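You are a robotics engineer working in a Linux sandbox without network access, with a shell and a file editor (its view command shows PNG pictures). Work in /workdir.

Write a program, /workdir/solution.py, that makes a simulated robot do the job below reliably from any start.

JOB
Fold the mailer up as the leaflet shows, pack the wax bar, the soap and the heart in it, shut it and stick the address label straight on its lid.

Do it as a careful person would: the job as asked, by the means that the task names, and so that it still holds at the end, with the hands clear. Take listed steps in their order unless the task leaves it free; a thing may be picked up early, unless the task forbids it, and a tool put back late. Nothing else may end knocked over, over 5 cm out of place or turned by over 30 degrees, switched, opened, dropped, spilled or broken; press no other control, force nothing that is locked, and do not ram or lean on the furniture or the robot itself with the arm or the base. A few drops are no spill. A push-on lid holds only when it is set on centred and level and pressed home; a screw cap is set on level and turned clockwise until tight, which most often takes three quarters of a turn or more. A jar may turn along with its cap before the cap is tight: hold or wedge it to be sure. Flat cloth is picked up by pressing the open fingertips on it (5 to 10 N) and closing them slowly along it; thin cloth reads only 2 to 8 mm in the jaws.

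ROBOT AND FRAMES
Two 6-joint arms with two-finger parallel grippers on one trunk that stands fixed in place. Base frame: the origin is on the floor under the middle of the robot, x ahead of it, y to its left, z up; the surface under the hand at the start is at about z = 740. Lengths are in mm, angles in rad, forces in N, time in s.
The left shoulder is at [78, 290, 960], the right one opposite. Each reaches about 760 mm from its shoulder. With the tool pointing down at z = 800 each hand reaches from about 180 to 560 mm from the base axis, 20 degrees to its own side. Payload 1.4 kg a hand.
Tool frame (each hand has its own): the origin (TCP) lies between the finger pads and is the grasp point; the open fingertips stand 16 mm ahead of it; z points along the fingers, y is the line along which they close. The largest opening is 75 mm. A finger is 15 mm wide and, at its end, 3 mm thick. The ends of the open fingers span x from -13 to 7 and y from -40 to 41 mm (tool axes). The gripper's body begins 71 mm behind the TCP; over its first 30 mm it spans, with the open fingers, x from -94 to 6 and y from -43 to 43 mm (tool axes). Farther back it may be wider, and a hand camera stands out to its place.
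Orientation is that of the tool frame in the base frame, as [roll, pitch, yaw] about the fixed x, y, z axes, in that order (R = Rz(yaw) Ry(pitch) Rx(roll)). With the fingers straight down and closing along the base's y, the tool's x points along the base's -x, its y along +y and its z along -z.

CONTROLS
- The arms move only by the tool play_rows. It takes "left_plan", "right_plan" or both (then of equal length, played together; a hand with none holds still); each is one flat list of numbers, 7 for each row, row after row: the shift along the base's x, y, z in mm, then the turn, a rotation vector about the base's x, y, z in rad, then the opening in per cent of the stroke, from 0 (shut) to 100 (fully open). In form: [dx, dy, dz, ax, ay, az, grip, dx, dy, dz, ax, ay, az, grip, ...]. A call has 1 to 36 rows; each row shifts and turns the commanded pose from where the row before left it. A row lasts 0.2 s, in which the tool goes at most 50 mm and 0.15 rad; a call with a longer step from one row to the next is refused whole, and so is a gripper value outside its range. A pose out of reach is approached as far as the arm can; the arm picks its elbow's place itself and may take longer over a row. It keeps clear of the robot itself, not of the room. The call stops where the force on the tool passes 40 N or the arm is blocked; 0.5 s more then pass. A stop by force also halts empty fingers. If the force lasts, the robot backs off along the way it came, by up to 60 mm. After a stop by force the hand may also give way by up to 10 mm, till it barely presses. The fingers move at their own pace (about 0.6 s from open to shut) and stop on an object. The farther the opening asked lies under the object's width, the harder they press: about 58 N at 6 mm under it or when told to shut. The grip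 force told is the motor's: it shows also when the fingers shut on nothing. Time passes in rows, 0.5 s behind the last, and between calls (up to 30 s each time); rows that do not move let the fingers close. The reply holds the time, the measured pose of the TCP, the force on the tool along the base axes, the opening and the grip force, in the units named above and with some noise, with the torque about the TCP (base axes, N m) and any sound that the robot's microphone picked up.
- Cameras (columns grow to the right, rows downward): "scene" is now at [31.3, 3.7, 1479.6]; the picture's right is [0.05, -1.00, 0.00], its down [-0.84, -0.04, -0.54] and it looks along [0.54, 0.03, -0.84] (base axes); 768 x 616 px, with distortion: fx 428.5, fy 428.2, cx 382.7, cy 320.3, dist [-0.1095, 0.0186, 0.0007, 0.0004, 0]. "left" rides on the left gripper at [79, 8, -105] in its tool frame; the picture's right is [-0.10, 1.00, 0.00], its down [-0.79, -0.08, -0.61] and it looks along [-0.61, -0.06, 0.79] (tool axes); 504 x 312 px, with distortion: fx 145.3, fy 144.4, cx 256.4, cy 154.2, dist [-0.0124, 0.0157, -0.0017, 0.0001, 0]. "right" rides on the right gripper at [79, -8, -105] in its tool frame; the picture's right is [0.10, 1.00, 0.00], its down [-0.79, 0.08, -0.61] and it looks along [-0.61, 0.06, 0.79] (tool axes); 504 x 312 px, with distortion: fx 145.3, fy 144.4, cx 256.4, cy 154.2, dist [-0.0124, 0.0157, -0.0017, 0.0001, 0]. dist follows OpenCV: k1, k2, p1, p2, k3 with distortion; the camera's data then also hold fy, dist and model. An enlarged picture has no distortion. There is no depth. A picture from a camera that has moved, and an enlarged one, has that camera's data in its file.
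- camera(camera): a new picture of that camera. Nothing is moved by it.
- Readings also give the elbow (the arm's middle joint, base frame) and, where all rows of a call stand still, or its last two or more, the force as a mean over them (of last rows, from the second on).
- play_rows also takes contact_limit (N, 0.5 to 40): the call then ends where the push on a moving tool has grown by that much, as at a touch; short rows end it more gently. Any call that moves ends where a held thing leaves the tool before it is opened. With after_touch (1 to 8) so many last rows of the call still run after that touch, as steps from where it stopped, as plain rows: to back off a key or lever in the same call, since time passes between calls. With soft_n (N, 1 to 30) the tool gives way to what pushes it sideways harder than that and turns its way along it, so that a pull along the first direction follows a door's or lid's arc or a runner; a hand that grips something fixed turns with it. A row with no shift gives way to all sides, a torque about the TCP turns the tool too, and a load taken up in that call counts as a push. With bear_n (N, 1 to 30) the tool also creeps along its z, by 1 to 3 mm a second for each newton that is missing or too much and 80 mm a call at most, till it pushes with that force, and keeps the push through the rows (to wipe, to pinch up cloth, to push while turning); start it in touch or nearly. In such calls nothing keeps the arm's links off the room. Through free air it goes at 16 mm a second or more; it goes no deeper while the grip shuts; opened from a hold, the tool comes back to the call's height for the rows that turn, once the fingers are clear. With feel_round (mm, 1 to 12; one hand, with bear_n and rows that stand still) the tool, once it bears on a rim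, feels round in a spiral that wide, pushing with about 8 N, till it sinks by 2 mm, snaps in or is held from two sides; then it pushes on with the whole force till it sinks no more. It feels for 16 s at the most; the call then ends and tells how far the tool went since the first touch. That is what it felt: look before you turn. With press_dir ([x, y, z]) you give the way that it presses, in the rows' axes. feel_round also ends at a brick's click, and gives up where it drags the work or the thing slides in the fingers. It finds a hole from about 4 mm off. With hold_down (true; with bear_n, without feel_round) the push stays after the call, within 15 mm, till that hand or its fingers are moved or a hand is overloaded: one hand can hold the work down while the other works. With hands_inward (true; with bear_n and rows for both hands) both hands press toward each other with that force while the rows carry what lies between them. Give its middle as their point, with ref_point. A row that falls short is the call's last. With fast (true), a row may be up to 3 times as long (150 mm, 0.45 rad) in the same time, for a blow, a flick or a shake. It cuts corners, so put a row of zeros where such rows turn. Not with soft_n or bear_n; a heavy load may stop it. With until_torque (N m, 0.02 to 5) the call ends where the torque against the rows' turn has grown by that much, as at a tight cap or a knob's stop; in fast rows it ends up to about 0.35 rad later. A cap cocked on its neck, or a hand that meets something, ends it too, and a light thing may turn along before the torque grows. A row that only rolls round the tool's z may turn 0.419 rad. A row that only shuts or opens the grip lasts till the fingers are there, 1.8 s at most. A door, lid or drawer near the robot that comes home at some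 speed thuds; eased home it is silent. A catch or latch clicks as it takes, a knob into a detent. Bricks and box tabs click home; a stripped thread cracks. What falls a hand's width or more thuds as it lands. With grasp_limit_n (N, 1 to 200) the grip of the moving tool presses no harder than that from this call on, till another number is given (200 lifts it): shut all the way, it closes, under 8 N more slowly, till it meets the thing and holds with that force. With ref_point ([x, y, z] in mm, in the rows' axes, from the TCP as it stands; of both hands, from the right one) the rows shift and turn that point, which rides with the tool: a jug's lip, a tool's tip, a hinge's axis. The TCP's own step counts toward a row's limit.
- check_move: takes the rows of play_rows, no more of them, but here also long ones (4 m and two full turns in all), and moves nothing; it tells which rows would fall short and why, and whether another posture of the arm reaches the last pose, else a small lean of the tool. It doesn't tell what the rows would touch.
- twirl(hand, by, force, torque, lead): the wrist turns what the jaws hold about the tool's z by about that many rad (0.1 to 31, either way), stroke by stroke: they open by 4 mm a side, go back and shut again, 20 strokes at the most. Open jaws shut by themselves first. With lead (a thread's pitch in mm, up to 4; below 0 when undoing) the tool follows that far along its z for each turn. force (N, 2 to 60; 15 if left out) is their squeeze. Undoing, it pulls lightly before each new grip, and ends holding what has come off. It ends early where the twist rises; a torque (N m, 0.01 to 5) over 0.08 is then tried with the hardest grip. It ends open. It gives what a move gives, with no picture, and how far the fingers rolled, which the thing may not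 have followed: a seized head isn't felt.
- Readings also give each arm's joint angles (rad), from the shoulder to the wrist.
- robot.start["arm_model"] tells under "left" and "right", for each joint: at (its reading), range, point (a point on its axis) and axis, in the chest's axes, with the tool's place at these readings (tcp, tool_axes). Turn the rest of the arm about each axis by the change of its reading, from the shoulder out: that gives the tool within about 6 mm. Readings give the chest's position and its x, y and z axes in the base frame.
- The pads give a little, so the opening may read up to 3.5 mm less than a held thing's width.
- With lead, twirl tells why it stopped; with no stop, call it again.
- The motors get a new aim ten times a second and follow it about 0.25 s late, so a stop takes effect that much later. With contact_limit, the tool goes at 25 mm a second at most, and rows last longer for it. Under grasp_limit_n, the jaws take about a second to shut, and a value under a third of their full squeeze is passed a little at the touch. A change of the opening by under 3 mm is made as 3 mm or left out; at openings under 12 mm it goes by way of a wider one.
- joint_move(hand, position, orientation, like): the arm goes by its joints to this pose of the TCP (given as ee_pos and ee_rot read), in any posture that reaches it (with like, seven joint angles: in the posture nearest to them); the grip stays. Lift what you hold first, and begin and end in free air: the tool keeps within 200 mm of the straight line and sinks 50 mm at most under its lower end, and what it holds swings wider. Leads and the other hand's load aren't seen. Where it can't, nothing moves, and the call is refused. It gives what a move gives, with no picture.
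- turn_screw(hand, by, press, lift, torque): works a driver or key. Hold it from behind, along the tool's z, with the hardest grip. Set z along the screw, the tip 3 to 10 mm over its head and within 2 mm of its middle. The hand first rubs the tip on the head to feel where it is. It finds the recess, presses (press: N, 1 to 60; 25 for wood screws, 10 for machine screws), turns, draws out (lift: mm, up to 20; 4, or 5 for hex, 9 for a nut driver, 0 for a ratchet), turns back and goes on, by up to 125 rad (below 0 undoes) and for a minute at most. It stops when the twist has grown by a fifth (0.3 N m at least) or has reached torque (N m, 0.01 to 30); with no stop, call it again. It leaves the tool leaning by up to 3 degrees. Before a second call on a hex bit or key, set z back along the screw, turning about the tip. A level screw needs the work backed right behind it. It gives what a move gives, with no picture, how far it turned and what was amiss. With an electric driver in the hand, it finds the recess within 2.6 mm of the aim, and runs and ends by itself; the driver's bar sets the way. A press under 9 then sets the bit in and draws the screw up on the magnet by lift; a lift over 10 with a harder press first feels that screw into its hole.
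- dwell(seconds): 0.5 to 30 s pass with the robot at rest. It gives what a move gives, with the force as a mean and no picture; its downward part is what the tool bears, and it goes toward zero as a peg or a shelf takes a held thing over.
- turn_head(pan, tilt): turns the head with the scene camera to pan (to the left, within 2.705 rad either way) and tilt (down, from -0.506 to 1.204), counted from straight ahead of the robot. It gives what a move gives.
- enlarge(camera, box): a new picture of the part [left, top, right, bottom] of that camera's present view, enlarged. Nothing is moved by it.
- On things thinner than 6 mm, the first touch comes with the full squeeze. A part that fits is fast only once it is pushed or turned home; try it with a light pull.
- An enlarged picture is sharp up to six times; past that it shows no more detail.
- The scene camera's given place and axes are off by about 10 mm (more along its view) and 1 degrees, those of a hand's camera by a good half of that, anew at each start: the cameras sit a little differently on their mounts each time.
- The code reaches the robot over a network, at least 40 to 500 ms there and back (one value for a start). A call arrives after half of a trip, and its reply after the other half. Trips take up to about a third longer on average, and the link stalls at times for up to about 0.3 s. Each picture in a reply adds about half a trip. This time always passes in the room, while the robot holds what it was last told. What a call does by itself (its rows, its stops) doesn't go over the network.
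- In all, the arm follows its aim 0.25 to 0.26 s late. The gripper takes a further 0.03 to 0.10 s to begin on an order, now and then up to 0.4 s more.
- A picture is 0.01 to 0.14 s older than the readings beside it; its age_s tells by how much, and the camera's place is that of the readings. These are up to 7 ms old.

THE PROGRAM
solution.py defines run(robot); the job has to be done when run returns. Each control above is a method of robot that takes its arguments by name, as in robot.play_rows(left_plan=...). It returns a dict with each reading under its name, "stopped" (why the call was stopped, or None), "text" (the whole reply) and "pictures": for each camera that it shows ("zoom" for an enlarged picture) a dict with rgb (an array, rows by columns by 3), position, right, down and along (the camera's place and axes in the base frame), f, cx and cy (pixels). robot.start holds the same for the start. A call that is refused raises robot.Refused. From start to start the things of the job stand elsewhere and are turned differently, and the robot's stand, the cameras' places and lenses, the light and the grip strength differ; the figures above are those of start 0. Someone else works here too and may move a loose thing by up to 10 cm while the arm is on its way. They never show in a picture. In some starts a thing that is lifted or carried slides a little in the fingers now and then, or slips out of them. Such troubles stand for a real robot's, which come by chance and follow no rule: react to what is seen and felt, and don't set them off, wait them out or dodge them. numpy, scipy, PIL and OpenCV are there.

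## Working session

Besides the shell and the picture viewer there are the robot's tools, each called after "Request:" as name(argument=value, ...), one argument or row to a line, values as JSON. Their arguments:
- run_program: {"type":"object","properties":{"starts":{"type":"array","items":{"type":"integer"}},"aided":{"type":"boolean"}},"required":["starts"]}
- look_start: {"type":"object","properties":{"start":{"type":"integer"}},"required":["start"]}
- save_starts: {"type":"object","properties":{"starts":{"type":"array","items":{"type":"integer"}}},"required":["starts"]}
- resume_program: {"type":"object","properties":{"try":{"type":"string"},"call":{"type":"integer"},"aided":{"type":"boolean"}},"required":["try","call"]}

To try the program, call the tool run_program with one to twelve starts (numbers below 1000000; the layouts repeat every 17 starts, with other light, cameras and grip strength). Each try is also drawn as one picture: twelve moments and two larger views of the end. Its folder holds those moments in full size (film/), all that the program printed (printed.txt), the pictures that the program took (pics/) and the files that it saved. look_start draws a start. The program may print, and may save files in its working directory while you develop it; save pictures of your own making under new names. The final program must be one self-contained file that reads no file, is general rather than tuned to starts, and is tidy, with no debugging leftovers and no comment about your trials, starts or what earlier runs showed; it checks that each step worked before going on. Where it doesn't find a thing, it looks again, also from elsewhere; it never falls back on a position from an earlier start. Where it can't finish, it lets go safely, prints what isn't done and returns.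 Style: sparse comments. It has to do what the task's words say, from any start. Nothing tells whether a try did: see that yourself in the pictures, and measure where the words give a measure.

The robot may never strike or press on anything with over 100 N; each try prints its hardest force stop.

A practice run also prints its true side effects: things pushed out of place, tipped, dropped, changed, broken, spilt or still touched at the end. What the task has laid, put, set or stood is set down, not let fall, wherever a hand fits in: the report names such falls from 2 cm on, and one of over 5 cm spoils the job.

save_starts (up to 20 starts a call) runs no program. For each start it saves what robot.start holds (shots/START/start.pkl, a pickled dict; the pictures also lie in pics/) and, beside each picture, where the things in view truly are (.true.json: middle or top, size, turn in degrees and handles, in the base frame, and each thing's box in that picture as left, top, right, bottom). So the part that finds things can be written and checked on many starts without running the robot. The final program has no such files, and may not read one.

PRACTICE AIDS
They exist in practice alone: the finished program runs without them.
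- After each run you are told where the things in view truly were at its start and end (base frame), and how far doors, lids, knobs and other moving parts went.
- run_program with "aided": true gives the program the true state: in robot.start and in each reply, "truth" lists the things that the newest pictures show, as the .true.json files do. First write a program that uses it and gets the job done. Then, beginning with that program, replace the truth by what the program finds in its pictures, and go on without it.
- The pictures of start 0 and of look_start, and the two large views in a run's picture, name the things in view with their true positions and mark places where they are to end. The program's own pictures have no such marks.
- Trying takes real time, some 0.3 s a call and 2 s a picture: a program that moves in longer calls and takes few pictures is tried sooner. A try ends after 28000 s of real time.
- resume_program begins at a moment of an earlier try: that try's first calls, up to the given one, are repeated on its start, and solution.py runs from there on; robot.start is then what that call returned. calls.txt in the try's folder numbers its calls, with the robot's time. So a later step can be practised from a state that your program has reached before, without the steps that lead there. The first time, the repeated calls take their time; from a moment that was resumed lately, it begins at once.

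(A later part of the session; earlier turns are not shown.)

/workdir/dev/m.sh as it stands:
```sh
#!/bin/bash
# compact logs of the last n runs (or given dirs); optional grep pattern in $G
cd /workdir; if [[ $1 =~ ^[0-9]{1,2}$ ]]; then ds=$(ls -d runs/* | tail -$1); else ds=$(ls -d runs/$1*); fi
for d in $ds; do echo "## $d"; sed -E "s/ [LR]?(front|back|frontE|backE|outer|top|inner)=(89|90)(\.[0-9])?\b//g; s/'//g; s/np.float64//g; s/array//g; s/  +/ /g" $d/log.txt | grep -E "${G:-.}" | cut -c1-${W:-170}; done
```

Request:
run_program(
  starts=[66,75,80,82,84,85,87,88,89,90,91,93],
  aided=true,
)

```text
start 66: the program ran to its end; ended at 1141 s after 530 calls; force stops 0; side effects: none; picture: runs/088_start66/film.png
truly, at the start (base frame, mm): mailer middle [478.0, -89.0, 741.0], turned -35.0 degrees; wax bar middle [375.0, 274.0, 748.0], turned 34.0 degrees; mailer inside top [481.0, -86.0, 743.0], turned -35.0 degrees; soap middle [558.0, 378.0, 748.0], turned 45.0 degrees; heart middle [648.0, 253.0, 748.0], turned 164.0 degrees; address label middle [412.0, -371.0, 815.0], turned -126.0 degrees; mailer left front ear middle [328.0, -92.0, 741.0], turned to -0.0 degrees (shut 90.0, open 0.0); mailer front wall middle [426.0, -163.0, 741.0], turned to 0.0 degrees (shut 90.0, open 0.0); mailer left outer wall middle [372.0, -14.0, 741.0], turned to 0.0 degrees (shut 90.0, open 0.0); mailer left inner wall middle [316.0, 26.0, 741.0], turned to 0.0 degrees (shut 90.0, open 0.0); mailer left back ear middle [431.0, 54.0, 741.0], turned to 0.0 degrees (shut 90.0, open 0.0); mailer left lid wing middle [492.0, 122.0, 741.0], turned to 0.0 degrees (shut 90.0, open 0.0); mailer left wall top middle [344.0, 6.0, 741.0], turned to -0.0 degrees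 (shut 90.0, open 0.0); mailer right front ear middle [526.0, -232.0, 741.0], turned to -0.0 degrees (shut 90.0, open 0.0); mailer back wall middle [531.0, -15.0, 741.0], turned to -0.0 degrees (shut 90.0, open 0.0); label feeder middle [446.0, -394.0, 777.0], turned -126.0 degrees
truly, at the end (base frame, mm): mailer middle [419.0, 51.0, 741.0], turned -60.0 degrees; mailer inside top [422.0, 53.0, 743.0], turned -60.0 degrees; soap middle [442.0, 1.0, 751.0], turned 25.0 degrees; heart middle [430.0, 59.0, 751.0], turned 120.0 degrees; address label middle [432.0, 37.0, 804.0], turned -60.0 degrees; label feeder middle [446.0, -394.0, 777.0], turned -126.0 degrees; mailer left wall top middle [371.0, 133.0, 804.0], turned to 90.8 degrees (shut 90.0, open 0.0); mailer left outer wall middle [369.0, 136.0, 773.0], turned to 89.6 degrees (shut 90.0, open 0.0); mailer left back ear middle [399.0, 149.0, 771.0], turned to 89.5 degrees (shut 90.0, open 0.0); mailer left inner wall middle [373.0, 130.0, 773.0], turned to 88.6 degrees (shut 90.0, open 0.0); mailer left lid wing middle [375.0, 127.0, 779.0], turned to 89.1 degrees (shut 90.0, open 0.0); mailer left front ear middle [342.0, 117.0, 772.0], turned to 89.5 degrees (shut 90.0, open 0.0)
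truly, parts that move: mailer left front ear turns from 90 (shut) to 0 (open) degrees: -0 at the start, -0 to 165.3 on the way, 89.5 at the end; mailer front wall turns from 90 (shut) to 0 (open) degrees: 0 at the start, 0 to 131.6 on the way, 89.3 at the end; mailer left outer wall turns from 90 (shut) to 0 (open) degrees: 0 at the start, 0 to 90.6 on the way, 89.6 at the end; mailer left inner wall turns from 90 (shut) to 0 (open) degrees: 0 at the start, 0 to 103.5 on the way, 88.6 at the end; mailer left back ear turns from 90 (shut) to 0 (open) degrees: 0 at the start, -50.3 to 158.9 on the way, 89.5 at the end; mailer left lid wing turns from 90 (shut) to 0 (open) degrees: 0 at the start, -0.5 to 151.7 on the way, 89.1 at the end; mailer left wall top turns from 90 (shut) to 0 (open) degrees: -0 at the start, -0 to 98.5 on the way, 90.8 at the end; mailer right front ear turns from 90 (shut) to 0 (open) degrees: -0 at the start, -0 to 162.1 on the way, 89.5 at the end

start 75: the program ran to its end; ended at 1165 s after 545 calls; force stops 0; side effects: none; picture: runs/088_start75/film.png
truly, at the start (base frame, mm): mailer middle [342.0, -128.0, 741.0], turned -85.0 degrees; wax bar middle [244.0, 293.0, 748.0], turned -137.0 degrees; mailer inside top [346.0, -127.0, 743.0], turned -85.0 degrees; soap middle [425.0, 130.0, 748.0], turned -104.0 degrees; heart middle [386.0, 315.0, 748.0], turned 47.0 degrees; address label middle [440.0, -376.0, 815.0], turned -116.0 degrees; mailer left inner wall middle [327.0, 71.0, 741.0], turned to 0.0 degrees (shut 90.0, open 0.0); mailer left wall top middle [329.0, 37.0, 741.0], turned to 0.0 degrees (shut 90.0, open 0.0); mailer left outer wall middle [332.0, 2.0, 741.0], turned to -0.0 degrees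 (shut 90.0, open 0.0); mailer left front ear middle [244.0, -14.0, 741.0], turned to -0.0 degrees (shut 90.0, open 0.0); mailer front wall middle [252.0, -135.0, 741.0], turned to 0.0 degrees (shut 90.0, open 0.0); mailer left back ear middle [422.0, 0.0, 741.0], turned to 0.0 degrees (shut 90.0, open 0.0); mailer right front ear middle [263.0, -255.0, 741.0], turned to -0.0 degrees (shut 90.0, open 0.0); mailer left lid wing middle [513.0, -3.0, 741.0], turned to 0.0 degrees (shut 90.0, open 0.0); mailer back wall middle [433.0, -120.0, 741.0], turned to -0.0 degrees (shut 90.0, open 0.0); mailer right outer wall middle [353.0, -257.0, 741.0], turned to -0.0 degrees (shut 90.0, open 0.0)
truly, at the end (base frame, mm): mailer middle [425.0, 34.0, 741.0], turned -62.0 degrees; mailer inside top [429.0, 36.0, 743.0], turned -62.0 degrees; soap middle [454.0, -15.0, 751.0], turned 34.0 degrees; address label middle [440.0, 16.0, 804.0], turned -62.0 degrees; label feeder middle [477.0, -394.0, 777.0], turned -116.0 degrees; mailer left wall top middle [380.0, 118.0, 804.0], turned to 92.0 degrees (shut 90.0, open 0.0); mailer left outer wall middle [379.0, 121.0, 773.0], turned to 89.6 degrees (shut 90.0, open 0.0); mailer left back ear middle [408.0, 133.0, 771.0], turned to 89.5 degrees (shut 90.0, open 0.0); mailer left inner wall middle [382.0, 115.0, 773.0], turned to 87.4 degrees (shut 90.0, open 0.0); mailer left lid wing middle [384.0, 112.0, 779.0], turned to 89.0 degrees (shut 90.0, open 0.0); mailer left front ear middle [351.0, 102.0, 772.0], turned to 89.5 degrees (shut 90.0, open 0.0)
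truly, parts that move: mailer left inner wall turns from 90 (shut) to 0 (open) degrees: 0 at the start, 0 to 107.8 on the way, 87.4 at the end; mailer left wall top turns from 90 (shut) to 0 (open) degrees: 0 at the start, -0.1 to 98.7 on the way, 92 at the end; mailer left outer wall turns from 90 (shut) to 0 (open) degrees: -0 at the start, -0 to 90.6 on the way, 89.6 at the end; mailer left front ear turns from 90 (shut) to 0 (open) degrees: -0 at the start, -2.9 to 166.1 on the way, 89.5 at the end; mailer front wall turns from 90 (shut) to 0 (open) degrees: 0 at the start, 0 to 135.9 on the way, 89.2 at the end; mailer left back ear turns from 90 (shut) to 0 (open) degrees: 0 at the start, -44.9 to 160.7 on the way, 89.5 at the end; mailer right front ear turns from 90 (shut) to 0 (open) degrees: -0 at the start, -2.9 to 161.6 on the way, 89.5 at the end; mailer left lid wing turns from 90 (shut) to 0 (open) degrees: 0 at the start, 0 to 151.9 on the way, 89 at the end

start 80: the program ran to its end; ended at 312 s after 153 calls; force stops 0; side effects: none; picture: runs/088_start80/film.png
truly, at the start (base frame, mm): mailer middle [423.0, 71.0, 741.0], turned -116.0 degrees; wax bar middle [403.0, 400.0, 748.0], turned 97.0 degrees; mailer inside top [426.0, 70.0, 743.0], turned -116.0 degrees; soap middle [519.0, 449.0, 748.0], turned 68.0 degrees; heart middle [590.0, 315.0, 748.0], turned -78.0 degrees; address label middle [386.0, -350.0, 815.0], turned -126.0 degrees; mailer right front ear middle [290.0, 1.0, 741.0], turned to -0.0 degrees (shut 90.0, open 0.0); mailer right wall top middle [351.0, -77.0, 741.0], turned to 0.0 degrees (shut 90.0, open 0.0); mailer left front ear middle [395.0, 219.0, 741.0], turned to -0.0 degrees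 (shut 90.0, open 0.0); mailer right inner wall middle [337.0, -108.0, 741.0], turned to 0.0 degrees (shut 90.0, open 0.0); mailer right outer wall middle [367.0, -46.0, 741.0], turned to -0.0 degrees (shut 90.0, open 0.0); mailer front wall middle [341.0, 110.0, 741.0], turned to 0.0 degrees (shut 90.0, open 0.0); mailer right back ear middle [451.0, -76.0, 741.0], turned to 0.0 degrees (shut 90.0, open 0.0); mailer left outer wall middle [479.0, 189.0, 741.0], turned to -0.0 degrees (shut 90.0, open 0.0); mailer left wall top middle [494.0, 220.0, 741.0], turned to 0.0 degrees (shut 90.0, open 0.0); mailer left inner wall middle [509.0, 251.0, 741.0], turned to 0.0 degrees (shut 90.0, open 0.0)
truly, at the end (base frame, mm): mailer middle [423.0, 71.0, 741.0], turned -116.0 degrees; wax bar middle [356.0, 465.0, 748.0], turned -149.0 degrees; mailer inside top [426.0, 70.0, 743.0], turned -116.0 degrees; soap middle [519.0, 449.0, 748.0], turned 68.0 degrees; heart middle [648.0, 272.0, 748.0], turned -78.0 degrees; address label middle [386.0, -350.0, 815.0], turned -126.0 degrees; label feeder middle [420.0, -374.0, 777.0], turned -126.0 degrees; mailer left front ear middle [395.0, 219.0, 741.0], turned to -0.0 degrees (shut 90.0, open 0.0); mailer left inner wall middle [509.0, 251.0, 741.0], turned to 0.0 degrees (shut 90.0, open 0.0); mailer left wall top middle [494.0, 220.0, 741.0], turned to 0.0 degrees (shut 90.0, open 0.0); mailer right inner wall middle [337.0, -108.0, 741.0], turned to 0.0 degrees (shut 90.0, open 0.0); mailer front wall middle [341.0, 110.0, 741.0], turned to 0.0 degrees (shut 90.0, open 0.0); mailer left outer wall middle [479.0, 189.0, 741.0], turned to -0.0 degrees (shut 90.0, open 0.0)
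truly, parts that move: mailer right front ear turns from 90 (shut) to 0 (open) degrees: -0 at the start, -0 to -0 on the way, -0 at the end; mailer right wall top turns from 90 (shut) to 0 (open) degrees: 0 at the start, 0 to 0 on the way, 0 at the end; mailer left front ear turns from 90 (shut) to 0 (open) degrees: -0 at the start, -0 to -0 on the way, -0 at the end; mailer right inner wall turns from 90 (shut) to 0 (open) degrees: 0 at the start, 0 to 0 on the way, 0 at the end; mailer right outer wall turns from 90 (shut) to 0 (open) degrees: -0 at the start, -0 to -0 on the way, -0 at the end; mailer front wall turns from 90 (shut) to 0 (open) degrees: 0 at the start, 0 to 0 on the way, 0 at the end; mailer right back ear turns from 90 (shut) to 0 (open) degrees: 0 at the start, 0 to 0 on the way, 0 at the end; mailer left outer wall turns from 90 (shut) to 0 (open) degrees: -0 at the start, -0 to -0 on the way, -0 at the end
Trouble: the goods can't be moved out of the way
Trouble: the goods can't be moved out of the way
Trouble: the goods can't be moved out of the way
Trouble: the goods can't be moved out of the way

start 82: the program ran to its end; ended at 1159 s after 568 calls; force stops 0; side effects: none; picture: runs/088_start82/film.png
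truly, at the start (base frame, mm): mailer middle [510.0, -172.0, 741.0], turned 26.0 degrees; wax bar middle [442.0, 260.0, 748.0], turned -36.0 degrees; mailer inside top [508.0, -168.0, 743.0], turned 26.0 degrees; soap middle [588.0, 295.0, 748.0], turned -150.0 degrees; heart middle [567.0, 209.0, 748.0], turned -13.0 degrees; address label middle [600.0, -397.0, 815.0], turned -56.0 degrees; mailer left back ear middle [362.0, -145.0, 741.0], turned to 0.0 degrees (shut 90.0, open 0.0); mailer left wall top middle [362.0, -245.0, 741.0], turned to 0.0 degrees (shut 90.0, open 0.0); mailer left outer wall middle [394.0, -229.0, 741.0], turned to -0.0 degrees (shut 90.0, open 0.0); mailer left inner wall middle [331.0, -260.0, 741.0], turned to 0.0 degrees (shut 90.0, open 0.0); mailer left lid wing middle [332.0, -59.0, 741.0], turned to 0.0 degrees (shut 90.0, open 0.0); mailer left front ear middle [441.0, -306.0, 741.0], turned to -0.0 degrees (shut 90.0, open 0.0); mailer back wall middle [470.0, -91.0, 741.0], turned to -0.0 degrees (shut 90.0, open 0.0); mailer lid middle [431.0, -11.0, 741.0], turned to -0.0 degrees (shut 90.0, open 0.0); mailer front wall middle [550.0, -253.0, 741.0], turned to 0.0 degrees (shut 90.0, open 0.0); mailer tuck flap middle [394.0, 66.0, 741.0], turned to -0.0 degrees (shut 90.0, open 0.0)
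truly, at the end (base frame, mm): mailer middle [418.0, 36.0, 741.0], turned -62.0 degrees; wax bar middle [392.0, 81.0, 751.0], turned 30.0 degrees; mailer inside top [422.0, 38.0, 743.0], turned -62.0 degrees; soap middle [444.0, -9.0, 751.0], turned -151.0 degrees; heart middle [414.0, 31.0, 751.0], turned -61.0 degrees; address label middle [430.0, 21.0, 804.0], turned -61.0 degrees; mailer left wall top middle [373.0, 120.0, 804.0], turned to 90.8 degrees (shut 90.0, open 0.0); mailer left outer wall middle [372.0, 123.0, 773.0], turned to 89.6 degrees (shut 90.0, open 0.0); mailer left back ear middle [402.0, 135.0, 771.0], turned to 89.5 degrees (shut 90.0, open 0.0); mailer left inner wall middle [375.0, 116.0, 773.0], turned to 88.6 degrees (shut 90.0, open 0.0); mailer left lid wing middle [377.0, 113.0, 779.0], turned to 89.1 degrees (shut 90.0, open 0.0); mailer left front ear middle [344.0, 104.0, 772.0], turned to 89.5 degrees (shut 90.0, open 0.0)
truly, parts that move: mailer left back ear turns from 90 (shut) to 0 (open) degrees: 0 at the start, -44.7 to 156.4 on the way, 89.5 at the end; mailer left wall top turns from 90 (shut) to 0 (open) degrees: 0 at the start, 0 to 98.7 on the way, 90.8 at the end; mailer left outer wall turns from 90 (shut) to 0 (open) degrees: -0 at the start, -0 to 90.6 on the way, 89.6 at the end; mailer left inner wall turns from 90 (shut) to 0 (open) degrees: 0 at the start, 0 to 107.7 on the way, 88.6 at the end; mailer left lid wing turns from 90 (shut) to 0 (open) degrees: 0 at the start, -0.1 to 150.9 on the way, 89.1 at the end; mailer left front ear turns from 90 (shut) to 0 (open) degrees: -0 at the start, -2.1 to 167 on the way, 89.5 at the end; mailer back wall turns from 90 (shut) to 0 (open) degrees: -0 at the start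, -0 to 151.2 on the way, 91.2 at the end; mailer lid turns from 90 (shut) to 0 (open) degrees: -0 at the start, -5.2 to 91.3 on the way, 91.1 at the end

start 84: the program ran to its end; ended at 1244 s after 572 calls; force stops 0; side effects: none; picture: runs/088_start84/film.png
truly, at the start (base frame, mm): mailer middle [440.0, -240.0, 741.0], turned 32.0 degrees; wax bar middle [362.0, 147.0, 748.0], turned -152.0 degrees; mailer inside top [438.0, -236.0, 743.0], turned 32.0 degrees; soap middle [234.0, 158.0, 748.0], turned 97.0 degrees; heart middle [501.0, 98.0, 748.0], turned -107.0 degrees; address label middle [459.0, -469.0, 815.0], turned -84.0 degrees; mailer left outer wall middle [330.0, -308.0, 741.0], turned to -0.0 degrees (shut 90.0, open 0.0); mailer left back ear middle [290.0, -227.0, 741.0], turned to 0.0 degrees (shut 90.0, open 0.0); mailer tuck flap middle [301.0, -14.0, 741.0], turned to -0.0 degrees (shut 90.0, open 0.0); mailer left wall top middle [300.0, -326.0, 741.0], turned to 0.0 degrees (shut 90.0, open 0.0); mailer left inner wall middle [271.0, -344.0, 741.0], turned to 0.0 degrees (shut 90.0, open 0.0); mailer back wall middle [393.0, -163.0, 741.0], turned to -0.0 degrees (shut 90.0, open 0.0); mailer left front ear middle [384.0, -379.0, 741.0], turned to -0.0 degrees (shut 90.0, open 0.0); mailer left lid wing middle [252.0, -144.0, 741.0], turned to 0.0 degrees (shut 90.0, open 0.0); mailer lid middle [346.0, -87.0, 741.0], turned to -0.0 degrees (shut 90.0, open 0.0); mailer front wall middle [488.0, -317.0, 741.0], turned to 0.0 degrees (shut 90.0, open 0.0)
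truly, at the end (base frame, mm): mailer middle [427.0, 48.0, 741.0], turned -59.0 degrees; wax bar middle [409.0, 94.0, 751.0], turned -151.0 degrees; mailer inside top [430.0, 50.0, 743.0], turned -59.0 degrees; heart middle [421.0, 47.0, 751.0], turned -55.0 degrees; address label middle [441.0, 36.0, 804.0], turned -59.0 degrees; label feeder middle [500.0, -464.0, 777.0], turned -84.0 degrees; mailer left wall top middle [377.0, 129.0, 805.0], turned to 89.8 degrees (shut 90.0, open 0.0); mailer left outer wall middle [376.0, 132.0, 773.0], turned to 89.6 degrees (shut 90.0, open 0.0); mailer left back ear middle [405.0, 146.0, 771.0], turned to 89.5 degrees (shut 90.0, open 0.0); mailer left inner wall middle [379.0, 126.0, 774.0], turned to 89.5 degrees (shut 90.0, open 0.0); mailer left lid wing middle [382.0, 123.0, 779.0], turned to 89.1 degrees (shut 90.0, open 0.0); mailer left front ear middle [349.0, 112.0, 772.0], turned to 89.5 degrees (shut 90.0, open 0.0)
truly, parts that move: mailer left outer wall turns from 90 (shut) to 0 (open) degrees: -0 at the start, -0 to 90.6 on the way, 89.6 at the end; mailer left back ear turns from 90 (shut) to 0 (open) degrees: 0 at the start, -29.3 to 159.4 on the way, 89.5 at the end; mailer tuck flap turns from 90 (shut) to 0 (open) degrees: -0 at the start, -0 to 119.2 on the way, 88.4 at the end; mailer left wall top turns from 90 (shut) to 0 (open) degrees: 0 at the start, 0 to 96.7 on the way, 89.8 at the end; mailer left inner wall turns from 90 (shut) to 0 (open) degrees: 0 at the start, 0 to 111.1 on the way, 89.5 at the end; mailer back wall turns from 90 (shut) to 0 (open) degrees: -0 at the start, -0 to 147.4 on the way, 91.1 at the end; mailer left front ear turns from 90 (shut) to 0 (open) degrees: -0 at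 the start, -0.1 to 164.8 on the way, 89.5 at the end; mailer left lid wing turns from 90 (shut) to 0 (open) degrees: 0 at the start, -0.3 to 151.9 on the way, 89.1 at the end
Trouble: the back wall doesn't stay up

start 85: the program ran to its end; ended at 1130 s after 526 calls; force stops 0; side effects: none; picture: runs/088_start85/film.png
truly, at the start (base frame, mm): mailer middle [479.0, -118.0, 741.0], turned -10.0 degrees; wax bar middle [322.0, 362.0, 748.0], turned 64.0 degrees; mailer inside top [480.0, -114.0, 743.0], turned -10.0 degrees; soap middle [368.0, 249.0, 748.0], turned 149.0 degrees; heart middle [612.0, 395.0, 748.0], turned 148.0 degrees; address label middle [460.0, -385.0, 815.0], turned -90.0 degrees; mailer left lid wing middle [402.0, 79.0, 741.0], turned to 0.0 degrees (shut 90.0, open 0.0); label feeder middle [501.0, -385.0, 777.0], turned -90.0 degrees; mailer left back ear middle [376.0, -9.0, 741.0], turned to 0.0 degrees (shut 90.0, open 0.0); mailer tuck flap middle [526.0, 142.0, 741.0], turned to -0.0 degrees (shut 90.0, open 0.0); mailer lid middle [511.0, 59.0, 741.0], turned to -0.0 degrees (shut 90.0, open 0.0); mailer left front ear middle [344.0, -184.0, 741.0], turned to -0.0 degrees (shut 90.0, open 0.0); mailer left inner wall middle [283.0, -83.0, 741.0], turned to 0.0 degrees (shut 90.0, open 0.0); mailer left wall top middle [317.0, -89.0, 741.0], turned to 0.0 degrees (shut 90.0, open 0.0); mailer left outer wall middle [351.0, -95.0, 741.0], turned to -0.0 degrees (shut 90.0, open 0.0); mailer back wall middle [495.0, -29.0, 741.0], turned to -0.0 degrees (shut 90.0, open 0.0)
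truly, at the end (base frame, mm): mailer middle [424.0, 40.0, 741.0], turned -62.0 degrees; mailer inside top [428.0, 42.0, 743.0], turned -62.0 degrees; heart middle [437.0, 46.0, 751.0], turned 115.0 degrees; address label middle [434.0, 23.0, 804.0], turned -62.0 degrees; label feeder middle [501.0, -385.0, 777.0], turned -90.0 degrees; mailer left wall top middle [379.0, 124.0, 804.0], turned to 91.8 degrees (shut 90.0, open 0.0); mailer left outer wall middle [377.0, 127.0, 773.0], turned to 89.6 degrees (shut 90.0, open 0.0); mailer left inner wall middle [381.0, 121.0, 773.0], turned to 87.5 degrees (shut 90.0, open 0.0); mailer left lid wing middle [383.0, 117.0, 779.0], turned to 89.0 degrees (shut 90.0, open 0.0); mailer left front ear middle [350.0, 108.0, 772.0], turned to 89.5 degrees (shut 90.0, open 0.0)
truly, parts that move: mailer left lid wing turns from 90 (shut) to 0 (open) degrees: 0 at the start, 0 to 151.2 on the way, 89 at the end; mailer left back ear turns from 90 (shut) to 0 (open) degrees: 0 at the start, -48.2 to 160.9 on the way, 89.5 at the end; mailer tuck flap turns from 90 (shut) to 0 (open) degrees: -0 at the start, -1.3 to 117.4 on the way, 88.4 at the end; mailer lid turns from 90 (shut) to 0 (open) degrees: -0 at the start, -6.2 to 91.2 on the way, 91.2 at the end; mailer left front ear turns from 90 (shut) to 0 (open) degrees: -0 at the start, -1.3 to 162.9 on the way, 89.5 at the end; mailer left inner wall turns from 90 (shut) to 0 (open) degrees: 0 at the start, 0 to 107.3 on the way, 87.5 at the end; mailer left wall top turns from 90 (shut) to 0 (open) degrees: 0 at the start, 0 to 99 on the way, 91.8 at the end; mailer left outer wall turns from 90 (shut) to 0 (open) degrees: -0 at the start, -0 to 90.6 on the way, 89.6 at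 the end

start 87: the program ran to its end; ended at 1356 s after 556 calls; force stops 0; side effects: none; picture: runs/088_start87/film.png
truly, at the start (base frame, mm): mailer middle [341.0, -151.0, 741.0], turned -111.0 degrees; wax bar middle [430.0, 287.0, 748.0], turned 74.0 degrees; mailer inside top [344.0, -153.0, 743.0], turned -111.0 degrees; soap middle [629.0, 174.0, 748.0], turned 175.0 degrees; heart middle [536.0, 133.0, 748.0], turned -67.0 degrees; address label middle [305.0, -453.0, 815.0], turned -78.0 degrees; mailer front wall middle [256.0, -119.0, 741.0], turned to 0.0 degrees (shut 90.0, open 0.0); mailer right front ear middle [214.0, -232.0, 741.0], turned to -0.0 degrees (shut 90.0, open 0.0); mailer right outer wall middle [294.0, -273.0, 741.0], turned to -0.0 degrees (shut 90.0, open 0.0); mailer back wall middle [425.0, -184.0, 741.0], turned to -0.0 degrees (shut 90.0, open 0.0); mailer left front ear middle [301.0, -6.0, 741.0], turned to -0.0 degrees (shut 90.0, open 0.0); mailer right wall top middle [281.0, -305.0, 741.0], turned to 0.0 degrees (shut 90.0, open 0.0); mailer left outer wall middle [387.0, -30.0, 741.0], turned to -0.0 degrees (shut 90.0, open 0.0); mailer right back ear middle [380.0, -296.0, 741.0], turned to 0.0 degrees (shut 90.0, open 0.0); mailer right inner wall middle [269.0, -337.0, 741.0], turned to 0.0 degrees (shut 90.0, open 0.0); mailer left wall top middle [400.0, 3.0, 741.0], turned to 0.0 degrees (shut 90.0, open 0.0)
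truly, at the end (base frame, mm): mailer middle [408.0, 45.0, 741.0], turned -60.0 degrees; wax bar middle [386.0, 88.0, 751.0], turned 29.0 degrees; mailer inside top [412.0, 47.0, 743.0], turned -60.0 degrees; soap middle [442.0, 2.0, 751.0], turned -143.0 degrees; heart middle [400.0, 41.0, 751.0], turned -57.0 degrees; address label middle [422.0, 30.0, 804.0], turned -59.0 degrees; label feeder middle [345.0, -445.0, 777.0], turned -78.0 degrees; mailer left wall top middle [360.0, 127.0, 805.0], turned to 90.2 degrees (shut 90.0, open 0.0); mailer left outer wall middle [358.0, 130.0, 773.0], turned to 89.6 degrees (shut 90.0, open 0.0); mailer left back ear middle [388.0, 143.0, 771.0], turned to 89.5 degrees (shut 90.0, open 0.0); mailer left inner wall middle [362.0, 124.0, 773.0], turned to 89.1 degrees (shut 90.0, open 0.0); mailer left lid wing middle [364.0, 121.0, 779.0], turned to 89.1 degrees (shut 90.0, open 0.0); mailer left front ear middle [331.0, 110.0, 772.0], turned to 89.5 degrees (shut 90.0, open 0.0)
truly, parts that move: mailer front wall turns from 90 (shut) to 0 (open) degrees: 0 at the start, 0 to 135.9 on the way, 89.2 at the end; mailer right front ear turns from 90 (shut) to 0 (open) degrees: -0 at the start, -2.9 to 162.7 on the way, 89.5 at the end; mailer right outer wall turns from 90 (shut) to 0 (open) degrees: -0 at the start, -0 to 90.5 on the way, 89.6 at the end; mailer back wall turns from 90 (shut) to 0 (open) degrees: -0 at the start, -0 to 152.8 on the way, 91.2 at the end; mailer left front ear turns from 90 (shut) to 0 (open) degrees: -0 at the start, -2.9 to 171.3 on the way, 89.5 at the end; mailer right wall top turns from 90 (shut) to 0 (open) degrees: 0 at the start, 0 to 99.5 on the way, 91.2 at the end; mailer left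 outer wall turns from 90 (shut) to 0 (open) degrees: -0 at the start, -0 to 90.8 on the way, 89.6 at the end; mailer right back ear turns from 90 (shut) to 0 (open) degrees: 0 at the start, -50.6 to 156.6 on the way, 89.5 at the end

start 88: the program ran to its end; ended at 1209 s after 562 calls; force stops 0; side effects: none; picture: runs/088_start88/film.png
truly, at the start (base frame, mm): mailer middle [431.0, -85.0, 741.0], turned -134.0 degrees; wax bar middle [366.0, 154.0, 748.0], turned -45.0 degrees; mailer inside top [434.0, -88.0, 743.0], turned -134.0 degrees; soap middle [351.0, 308.0, 748.0], turned 121.0 degrees; heart middle [606.0, 190.0, 748.0], turned 165.0 degrees; address label middle [513.0, -461.0, 815.0], turned -53.0 degrees; mailer right outer wall middle [340.0, -178.0, 741.0], turned to -0.0 degrees (shut 90.0, open 0.0); mailer right wall top middle [316.0, -202.0, 741.0], turned to 0.0 degrees (shut 90.0, open 0.0); mailer right inner wall middle [292.0, -227.0, 741.0], turned to 0.0 degrees (shut 90.0, open 0.0); mailer right back ear middle [410.0, -234.0, 741.0], turned to 0.0 degrees (shut 90.0, open 0.0); mailer right front ear middle [283.0, -109.0, 741.0], turned to -0.0 degrees (shut 90.0, open 0.0); mailer back wall middle [496.0, -148.0, 741.0], turned to -0.0 degrees (shut 90.0, open 0.0); mailer left front ear middle [452.0, 64.0, 741.0], turned to -0.0 degrees (shut 90.0, open 0.0); mailer front wall middle [367.0, -22.0, 741.0], turned to 0.0 degrees (shut 90.0, open 0.0); mailer right lid wing middle [482.0, -290.0, 741.0], turned to 0.0 degrees (shut 90.0, open 0.0); mailer lid middle [559.0, -211.0, 741.0], turned to -0.0 degrees (shut 90.0, open 0.0)
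truly, at the end (base frame, mm): mailer middle [419.0, 47.0, 741.0], turned -60.0 degrees; mailer inside top [422.0, 49.0, 743.0], turned -60.0 degrees; heart middle [411.0, 46.0, 751.0], turned -64.0 degrees; address label middle [429.0, 30.0, 804.0], turned -59.0 degrees; label feeder middle [546.0, -436.0, 777.0], turned -53.0 degrees; mailer left wall top middle [371.0, 130.0, 805.0], turned to 89.5 degrees (shut 90.0, open 0.0); mailer left outer wall middle [369.0, 133.0, 773.0], turned to 89.6 degrees (shut 90.0, open 0.0); mailer left back ear middle [399.0, 146.0, 771.0], turned to 89.5 degrees (shut 90.0, open 0.0); mailer left inner wall middle [373.0, 126.0, 774.0], turned to 89.9 degrees (shut 90.0, open 0.0); mailer left lid wing middle [375.0, 123.0, 779.0], turned to 89.1 degrees (shut 90.0, open 0.0); mailer left front ear middle [342.0, 113.0, 772.0], turned to 89.5 degrees (shut 90.0, open 0.0)
truly, parts that move: mailer right outer wall turns from 90 (shut) to 0 (open) degrees: -0 at the start, -0 to 90.4 on the way, 89.6 at the end; mailer right wall top turns from 90 (shut) to 0 (open) degrees: 0 at the start, 0 to 99.6 on the way, 92.1 at the end; mailer right inner wall turns from 90 (shut) to 0 (open) degrees: 0 at the start, 0 to 104.8 on the way, 87.3 at the end; mailer right back ear turns from 90 (shut) to 0 (open) degrees: 0 at the start, -19.1 to 155.5 on the way, 89.5 at the end; mailer right front ear turns from 90 (shut) to 0 (open) degrees: -0 at the start, -3.1 to 161.6 on the way, 89.5 at the end; mailer back wall turns from 90 (shut) to 0 (open) degrees: -0 at the start, -0 to 150.6 on the way, 91.2 at the end; mailer left front ear turns from 90 (shut) to 0 (open) degrees: -0 at the start, -3.1 to 168.3 on the way, 89.5 at the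 end; mailer front wall turns from 90 (shut) to 0 (open) degrees: 0 at the start, 0 to 136 on the way, 89.2 at the end

start 89: the program ran to its end; ended at 1138 s after 550 calls; force stops 0; side effects: none; picture: runs/088_start89/film.png
truly, at the start (base frame, mm): mailer middle [386.0, -65.0, 741.0], turned -15.0 degrees; wax bar middle [228.0, 449.0, 748.0], turned -87.0 degrees; mailer inside top [387.0, -61.0, 743.0], turned -15.0 degrees; soap middle [506.0, 306.0, 748.0], turned 0.0 degrees; heart middle [272.0, 282.0, 748.0], turned 176.0 degrees; address label middle [385.0, -379.0, 815.0], turned -63.0 degrees; mailer left outer wall middle [261.0, -33.0, 741.0], turned to -0.0 degrees (shut 90.0, open 0.0); mailer left wall top middle [227.0, -24.0, 741.0], turned to 0.0 degrees (shut 90.0, open 0.0); mailer left front ear middle [247.0, -121.0, 741.0], turned to -0.0 degrees (shut 90.0, open 0.0); mailer left inner wall middle [194.0, -15.0, 741.0], turned to 0.0 degrees (shut 90.0, open 0.0); mailer left back ear middle [291.0, 51.0, 741.0], turned to 0.0 degrees (shut 90.0, open 0.0); mailer front wall middle [364.0, -153.0, 741.0], turned to 0.0 degrees (shut 90.0, open 0.0); mailer tuck flap middle [453.0, 191.0, 741.0], turned to -0.0 degrees (shut 90.0, open 0.0); mailer left lid wing middle [325.0, 137.0, 741.0], turned to 0.0 degrees (shut 90.0, open 0.0); mailer back wall middle [409.0, 23.0, 741.0], turned to -0.0 degrees (shut 90.0, open 0.0); mailer lid middle [431.0, 108.0, 741.0], turned to -0.0 degrees (shut 90.0, open 0.0)
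truly, at the end (base frame, mm): mailer middle [422.0, 45.0, 741.0], turned -60.0 degrees; wax bar middle [401.0, 90.0, 751.0], turned -148.0 degrees; mailer inside top [425.0, 47.0, 743.0], turned -60.0 degrees; soap middle [454.0, -2.0, 751.0], turned 32.0 degrees; heart middle [434.0, 43.0, 751.0], turned 112.0 degrees; address label middle [437.0, 30.0, 804.0], turned -60.0 degrees; label feeder middle [422.0, -361.0, 777.0], turned -63.0 degrees; mailer left wall top middle [374.0, 128.0, 804.0], turned to 92.0 degrees (shut 90.0, open 0.0); mailer left outer wall middle [372.0, 130.0, 773.0], turned to 89.6 degrees (shut 90.0, open 0.0); mailer left back ear middle [402.0, 144.0, 771.0], turned to 89.5 degrees (shut 90.0, open 0.0); mailer left inner wall middle [376.0, 124.0, 773.0], turned to 87.4 degrees (shut 90.0, open 0.0); mailer left lid wing middle [378.0, 121.0, 779.0], turned to 89.0 degrees (shut 90.0, open 0.0); mailer left front ear middle [345.0, 111.0, 772.0], turned to 89.5 degrees (shut 90.0, open 0.0)
truly, parts that move: mailer left outer wall turns from 90 (shut) to 0 (open) degrees: -0 at the start, -0 to 90.6 on the way, 89.6 at the end; mailer left wall top turns from 90 (shut) to 0 (open) degrees: 0 at the start, 0 to 98.7 on the way, 92 at the end; mailer left front ear turns from 90 (shut) to 0 (open) degrees: -0 at the start, -3.9 to 165.5 on the way, 89.5 at the end; mailer left inner wall turns from 90 (shut) to 0 (open) degrees: 0 at the start, 0 to 107.9 on the way, 87.4 at the end; mailer left back ear turns from 90 (shut) to 0 (open) degrees: 0 at the start, -43.9 to 160.6 on the way, 89.5 at the end; mailer front wall turns from 90 (shut) to 0 (open) degrees: 0 at the start, 0 to 136.6 on the way, 89.2 at the end; mailer tuck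 flap turns from 90 (shut) to 0 (open) degrees: -0 at the start, -0.5 to 130.9 on the way, 88.5 at the end; mailer left lid wing turns from 90 (shut) to 0 (open) degrees: 0 at the start, -0.1 to 151.6 on the way, 89 at the end

start 90: the program ran to its end; ended at 1233 s after 577 calls; force stops 0; side effects: none; picture: runs/088_start90/film.png
truly, at the start (base frame, mm): mailer middle [488.0, -163.0, 741.0], turned -131.0 degrees; wax bar middle [506.0, 145.0, 748.0], turned 171.0 degrees; mailer inside top [491.0, -166.0, 743.0], turned -131.0 degrees; soap middle [401.0, 175.0, 748.0], turned 46.0 degrees; heart middle [485.0, 307.0, 748.0], turned 180.0 degrees; address label middle [353.0, -499.0, 815.0], turned -85.0 degrees; mailer right front ear middle [341.0, -196.0, 741.0], turned to -0.0 degrees (shut 90.0, open 0.0); mailer right wall top middle [380.0, -287.0, 741.0], turned to 0.0 degrees (shut 90.0, open 0.0); mailer right outer wall middle [403.0, -261.0, 741.0], turned to -0.0 degrees (shut 90.0, open 0.0); mailer right inner wall middle [357.0, -313.0, 741.0], turned to 0.0 degrees (shut 90.0, open 0.0); mailer front wall middle [420.0, -104.0, 741.0], turned to 0.0 degrees (shut 90.0, open 0.0); mailer right back ear middle [476.0, -313.0, 741.0], turned to 0.0 degrees (shut 90.0, open 0.0); mailer back wall middle [556.0, -222.0, 741.0], turned to -0.0 degrees (shut 90.0, open 0.0); label feeder middle [394.0, -495.0, 777.0], turned -85.0 degrees; mailer right lid wing middle [552.0, -364.0, 741.0], turned to 0.0 degrees (shut 90.0, open 0.0); mailer left front ear middle [500.0, -13.0, 741.0], turned to -0.0 degrees (shut 90.0, open 0.0)
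truly, at the end (base frame, mm): mailer middle [425.0, 51.0, 741.0], turned -59.0 degrees; wax bar middle [406.0, 98.0, 751.0], turned -152.0 degrees; mailer inside top [429.0, 53.0, 743.0], turned -59.0 degrees; soap middle [465.0, 12.0, 751.0], turned 38.0 degrees; heart middle [436.0, 60.0, 751.0], turned 122.0 degrees; address label middle [435.0, 36.0, 804.0], turned -59.0 degrees; label feeder middle [394.0, -495.0, 777.0], turned -85.0 degrees; mailer left wall top middle [377.0, 133.0, 804.0], turned to 91.4 degrees (shut 90.0, open 0.0); mailer left outer wall middle [375.0, 136.0, 773.0], turned to 89.6 degrees (shut 90.0, open 0.0); mailer left back ear middle [405.0, 150.0, 771.0], turned to 89.5 degrees (shut 90.0, open 0.0); mailer left inner wall middle [379.0, 130.0, 773.0], turned to 87.9 degrees (shut 90.0, open 0.0); mailer left lid wing middle [382.0, 127.0, 779.0], turned to 89.1 degrees (shut 90.0, open 0.0); mailer left front ear middle [349.0, 117.0, 772.0], turned to 89.5 degrees (shut 90.0, open 0.0)
truly, parts that move: mailer right front ear turns from 90 (shut) to 0 (open) degrees: -0 at the start, -5.7 to 160.9 on the way, 89.5 at the end; mailer right wall top turns from 90 (shut) to 0 (open) degrees: 0 at the start, 0 to 99.6 on the way, 92.9 at the end; mailer right outer wall turns from 90 (shut) to 0 (open) degrees: -0 at the start, -0 to 90.4 on the way, 89.6 at the end; mailer right inner wall turns from 90 (shut) to 0 (open) degrees: 0 at the start, 0 to 102.2 on the way, 86.4 at the end; mailer front wall turns from 90 (shut) to 0 (open) degrees: 0 at the start, 0 to 137.5 on the way, 89.3 at the end; mailer right back ear turns from 90 (shut) to 0 (open) degrees: 0 at the start, -16.4 to 159.6 on the way, 89.5 at the end; mailer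 back wall turns from 90 (shut) to 0 (open) degrees: -0 at the start, -0 to 149.3 on the way, 91.1 at the end; mailer right lid wing turns from 90 (shut) to 0 (open) degrees: 0 at the start, 0 to 146.3 on the way, 89 at the end

start 91: the program ran to its end; ended at 1166 s after 543 calls; force stops 0; side effects: none; picture: runs/088_start91/film.png
truly, at the start (base frame, mm): mailer middle [511.0, -165.0, 741.0], turned -28.0 degrees; wax bar middle [430.0, 254.0, 748.0], turned -119.0 degrees; mailer inside top [512.0, -161.0, 743.0], turned -28.0 degrees; soap middle [452.0, 426.0, 748.0], turned 150.0 degrees; heart middle [585.0, 244.0, 748.0], turned 115.0 degrees; address label middle [503.0, -386.0, 815.0], turned -93.0 degrees; mailer left lid wing middle [497.0, 46.0, 741.0], turned to 0.0 degrees (shut 90.0, open 0.0); mailer left inner wall middle [334.0, -72.0, 741.0], turned to 0.0 degrees (shut 90.0, open 0.0); mailer left back ear middle [445.0, -29.0, 741.0], turned to 0.0 degrees (shut 90.0, open 0.0); mailer left wall top middle [365.0, -88.0, 741.0], turned to 0.0 degrees (shut 90.0, open 0.0); label feeder middle [544.0, -389.0, 777.0], turned -93.0 degrees; mailer left outer wall middle [396.0, -104.0, 741.0], turned to -0.0 degrees (shut 90.0, open 0.0); mailer left front ear middle [362.0, -187.0, 741.0], turned to -0.0 degrees (shut 90.0, open 0.0); mailer front wall middle [469.0, -245.0, 741.0], turned to 0.0 degrees (shut 90.0, open 0.0); mailer lid middle [594.0, -6.0, 741.0], turned to -0.0 degrees (shut 90.0, open 0.0); mailer tuck flap middle [634.0, 70.0, 741.0], turned to -0.0 degrees (shut 90.0, open 0.0)
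truly, at the end (base frame, mm): mailer middle [430.0, 43.0, 741.0], turned -61.0 degrees; mailer inside top [433.0, 45.0, 743.0], turned -61.0 degrees; heart middle [443.0, 49.0, 751.0], turned 118.0 degrees; address label middle [447.0, 25.0, 804.0], turned -61.0 degrees; label feeder middle [544.0, -389.0, 777.0], turned -93.0 degrees; mailer left wall top middle [383.0, 126.0, 804.0], turned to 90.8 degrees (shut 90.0, open 0.0); mailer left outer wall middle [382.0, 129.0, 773.0], turned to 89.6 degrees (shut 90.0, open 0.0); mailer left back ear middle [412.0, 141.0, 771.0], turned to 89.5 degrees (shut 90.0, open 0.0); mailer left inner wall middle [385.0, 122.0, 773.0], turned to 88.6 degrees (shut 90.0, open 0.0); mailer left lid wing middle [388.0, 119.0, 779.0], turned to 89.1 degrees (shut 90.0, open 0.0); mailer left front ear middle [355.0, 110.0, 772.0], turned to 89.5 degrees (shut 90.0, open 0.0)
truly, parts that move: mailer left lid wing turns from 90 (shut) to 0 (open) degrees: 0 at the start, 0 to 150.8 on the way, 89.1 at the end; mailer left inner wall turns from 90 (shut) to 0 (open) degrees: 0 at the start, 0 to 110.3 on the way, 88.6 at the end; mailer left back ear turns from 90 (shut) to 0 (open) degrees: 0 at the start, -36.1 to 157.6 on the way, 89.5 at the end; mailer left wall top turns from 90 (shut) to 0 (open) degrees: 0 at the start, 0 to 98.2 on the way, 90.8 at the end; mailer left outer wall turns from 90 (shut) to 0 (open) degrees: -0 at the start, -0 to 90.6 on the way, 89.6 at the end; mailer left front ear turns from 90 (shut) to 0 (open) degrees: -0 at the start, -1.2 to 165.5 on the way, 89.5 at the end; mailer front wall turns from 90 (shut) to 0 (open) degrees: 0 at the start, 0 to 134.8 on the way, 89.3 at the end; mailer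 lid turns from 90 (shut) to 0 (open) degrees: -0 at the start, -3.6 to 91.2 on the way, 91.2 at the end

start 93: the program ran to its end; ended at 1244 s after 568 calls; force stops 0; side effects: none; picture: runs/088_start93/film.png
truly, at the start (base frame, mm): mailer middle [425.0, 112.0, 741.0], turned 169.0 degrees; wax bar middle [229.0, 258.0, 748.0], turned 154.0 degrees; mailer inside top [424.0, 108.0, 743.0], turned 169.0 degrees; soap middle [326.0, 401.0, 748.0], turned 155.0 degrees; heart middle [485.0, 354.0, 748.0], turned 171.0 degrees; address label middle [312.0, -362.0, 815.0], turned -90.0 degrees; mailer right back ear middle [289.0, 47.0, 741.0], turned to 0.0 degrees (shut 90.0, open 0.0); mailer right lid wing middle [282.0, -44.0, 741.0], turned to 0.0 degrees (shut 90.0, open 0.0); mailer right front ear middle [323.0, 222.0, 741.0], turned to -0.0 degrees (shut 90.0, open 0.0); mailer right wall top middle [263.0, 143.0, 741.0], turned to 0.0 degrees (shut 90.0, open 0.0); mailer right outer wall middle [298.0, 137.0, 741.0], turned to -0.0 degrees (shut 90.0, open 0.0); mailer right inner wall middle [230.0, 150.0, 741.0], turned to 0.0 degrees (shut 90.0, open 0.0); mailer back wall middle [408.0, 23.0, 741.0], turned to -0.0 degrees (shut 90.0, open 0.0); mailer lid middle [391.0, -64.0, 741.0], turned to -0.0 degrees (shut 90.0, open 0.0); mailer front wall middle [442.0, 200.0, 741.0], turned to 0.0 degrees (shut 90.0, open 0.0); mailer tuck flap middle [375.0, -148.0, 741.0], turned to -0.0 degrees (shut 90.0, open 0.0)
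truly, at the end (base frame, mm): mailer middle [419.0, 48.0, 741.0], turned -59.0 degrees; mailer inside top [423.0, 50.0, 743.0], turned -59.0 degrees; heart middle [428.0, 56.0, 751.0], turned 127.0 degrees; address label middle [430.0, 32.0, 804.0], turned -58.0 degrees; label feeder middle [353.0, -361.0, 777.0], turned -90.0 degrees; mailer left wall top middle [370.0, 130.0, 804.0], turned to 90.7 degrees (shut 90.0, open 0.0); mailer left outer wall middle [368.0, 133.0, 773.0], turned to 89.6 degrees (shut 90.0, open 0.0); mailer left back ear middle [397.0, 146.0, 771.0], turned to 89.5 degrees (shut 90.0, open 0.0); mailer left inner wall middle [372.0, 126.0, 773.0], turned to 88.7 degrees (shut 90.0, open 0.0); mailer left lid wing middle [374.0, 123.0, 779.0], turned to 89.1 degrees (shut 90.0, open 0.0); mailer left front ear middle [342.0, 112.0, 772.0], turned to 89.5 degrees (shut 90.0, open 0.0)
truly, parts that move: mailer right back ear turns from 90 (shut) to 0 (open) degrees: 0 at the start, -23.6 to 159 on the way, 89.5 at the end; mailer right lid wing turns from 90 (shut) to 0 (open) degrees: 0 at the start, 0 to 149.5 on the way, 89 at the end; mailer right front ear turns from 90 (shut) to 0 (open) degrees: -0 at the start, -1.4 to 162.5 on the way, 89.5 at the end; mailer right wall top turns from 90 (shut) to 0 (open) degrees: 0 at the start, 0 to 99.5 on the way, 92 at the end; mailer right outer wall turns from 90 (shut) to 0 (open) degrees: -0 at the start, -0 to 90.5 on the way, 89.6 at the end; mailer right inner wall turns from 90 (shut) to 0 (open) degrees: 0 at the start, 0 to 102.9 on the way, 87.4 at the end; mailer back wall turns from 90 (shut) to 0 (open) degrees: -0 at the start, -0 to 152.4 on the way, 91.1 at the end; mailer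 lid turns from 90 (shut) to 0 (open) degrees: -0 at the start, -6.9 to 91.2 on the way, 91.2 at the end
```

```bash
cd /workdir; W=220 dev/m.sh 088_start80 | head -80; G='RETRY|FAILED|STOP|CATCH|^lid [0-9]|on lid|HEARD' W=150 dev/m.sh 088 | head -90
```

```text
## runs/088_start80
calibrated left [ 1.6 0.8 2.7 1.6 10. 5.8 1.9 8.7] True
calibrated right [2.2 1. 1.1 1.1 1.7 0.9 0.7 1.2] True
survey 279.4 600 [-12. -16.7 -0. ] [432.0 76.0 -117.0] 
CHECKPOINT survey call 45 t 78.5 cpu 5
==== 0 moving the goods aside
good wax bar 0.85 (([407.9, 386. ]), 96)
good soap 0.77 (([526.4, 432.5]), 66)
good heart 1.27 (([593.9, 299. ]), -81)
park wax bar (41, 15, 0) [370. 458. 740.] 0
good wax bar 0.68 (([409.4, 383. ]), 93)
good wax bar 0.84 (([362.9, 453.5]), 27)
good soap 0.77 (([526.4, 432.5]), 66)
good heart 1.27 (([593.9, 299. ]), -81)
park heart (51, 35, 0) [635. 410. 740.] 0
good heart 0.0 (([512.9, 276.5]), 51)
good wax bar 0.84 (([362.9, 453.5]), 27)
good soap 0.77 (([526.4, 432.5]), 66)
good heart 1.3 (([649.4, 254. ]), -78)
park heart (51, 35, 0) [635. 410. 740.] 0
good heart 1.84 (([691.4, 258.5]), -78)
good wax bar 0.84 (([362.9, 453.5]), 27)
good soap 0.77 (([526.4, 432.5]), 66)
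good heart 1.3 (([649.4, 254. ]), -78)
park heart (51, 35, 0) [635. 410. 740.] 0
good heart 1.8 (([691.4, 263. ]), -78)
tip over 2
good wax bar 0.84 (([362.9, 453.5]), 27)
good soap 0.77 (([526.4, 432.5]), 66)
good heart 1.3 (([649.4, 254. ]), -78)
park heart (51, 35, 0) [635. 410. 740.] 0
good heart 1.8 (([691.4, 261.5]), -78)
tip over 3
good wax bar 0.84 (([362.9, 453.5]), 27)
good soap 0.77 (([526.4, 432.5]), 66)
good heart 1.3 (([649.4, 254. ]), -78)
park heart (51, 35, 0) [635. 410. 740.] 0
good heart 1.83 (([692.9, 260. ]), -72)
tip over 4
RETRY the goods cant be moved out of the way
look 0.88 [420.0 59.1 -117.0] @=(423, 71, 741, -116, 0)
good wax bar 0.84 (([362.9, 453.5]), 27)
good soap 0.78 (([526.4, 432.5]), 66)
good heart 1.3 (([649.4, 254. ]), -78)
park heart (51, 35, 0) [635. 410. 740.] 0
good heart 1.82 (([689.9, 258.5]), -78)
tip over 5
good wax bar 0.84 (([362.9, 453.5]), 27)
good soap 0.77 (([526.4, 432.5]), 66)
good heart 1.3 (([649.4, 254. ]), -78)
park heart (51, 35, 0) [635. 410. 740.] 0
good heart 1.82 (([689.9, 258.5]), -78)
tip over 6
good wax bar 0.84 (([362.9, 453.5]), 27)
good soap 0.77 (([526.4, 432.5]), 66)
good heart 1.3 (([649.4, 254. ]), -78)
park heart (51, 35, 0) [635. 410. 740.] 0
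good heart 1.82 (([694.4, 261.5]), -78)
tip over 7
good wax bar 0.84 (([362.9, 453.5]), 27)
good soap 0.78 (([526.4, 432.5]), 66)
good heart 1.3 (([649.4, 254. ]), -78)
park heart (51, 35, 0) [635. 410. 740.] 0
good heart 1.83 (([691.4, 257. ]), -78)
tip over 8
good wax bar 0.84 (([362.9, 453.5]), 27)
good soap 0.77 (([526.4, 432.5]), 66)
good heart 1.3 (([649.4, 254. ]), -78)
park heart (51, 35, 0) [635. 410. 740.] 0
good heart 1.82 (([691.4, 261.5]), -78)
tip over 9
good wax bar 0.83 (([362.9, 453.5]), 27)
good soap 0.77 (([526.4, 432.5]), 66)
good heart 1.3 (([649.4, 254. ]), -78)
park heart (51, 35, 0) [635. 410. 740.] 0
good heart 1.82 (([691.4, 260. ]), -78)
tip over 10
RETRY the goods cant be moved out of the way
look 0.88 [420.1 59.1 -117.0] 
good wax bar 0.84 (([362.9, 453.5]), 27)
## runs/088_start66
lid 86.16
on lid 0.79 [19.7 3.5 64. ] -0.81
## runs/088_start75
 STOP 338 stopped in row 1 (right hand): the held thing left the tool; the commanded pose is now the measured one
lid 86.16
on lid 0.79 [22.7 2.6 64. ] -0.54
## runs/088_start80
RETRY the goods cant be moved out of the way
RETRY the goods cant be moved out of the way
RETRY the goods cant be moved out of the way
CATCH UP left [-2.9 10.8 -3.1]
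RETRY the goods cant be moved out of the way
FAILED Traceback (most recent call last):
## runs/088_start82
lid 86.16
on lid 0.79 [18.6 2.1 64. ] -0.16
## runs/088_start84
RETRY the back wall doesnt stay up
lid 86.16
on lid 0.79 [17.3 4.6 64. ] -0.53
## runs/088_start85
lid 84.6
on lid 0.79 [19.8 -1.2 64. ] -0.57
## runs/088_start87
 STOP 284 stopped in row 2 (left hand): the held thing left the tool; the commanded pose is now the measured one
 STOP 347 stopped in row 1 (right hand): the held thing left the tool; the commanded pose is now the measured one
lid 86.16
on lid 0.79 [21. 2.8 64. ] -0.29
## runs/088_start88
lid 84.6
on lid 0.79 [20.5 -1. 64. ] -0.09
## runs/088_start89
 STOP 323 stopped in row 1 (right hand): the held thing left the tool; the commanded pose is now the measured one
lid 86.16
on lid 0.79 [21.2 5. 64. ] -0.44
## runs/088_start90
 STOP 293 stopped in row 2 (left hand): the held thing left the tool; the commanded pose is now the measured one
 STOP 297 stopped in row 1 (left hand): the held thing left the tool; the commanded pose is now the measured one
lid 86.16
on lid 0.79 [18. -0.6 64. ] -0.0
## runs/088_start91
lid 84.6
on lid 0.79 [23.4 4.7 64. ] -0.67
## runs/088_start93
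lid 86.16
on lid 0.79 [19.5 -0.1 64. ] -0.28
```

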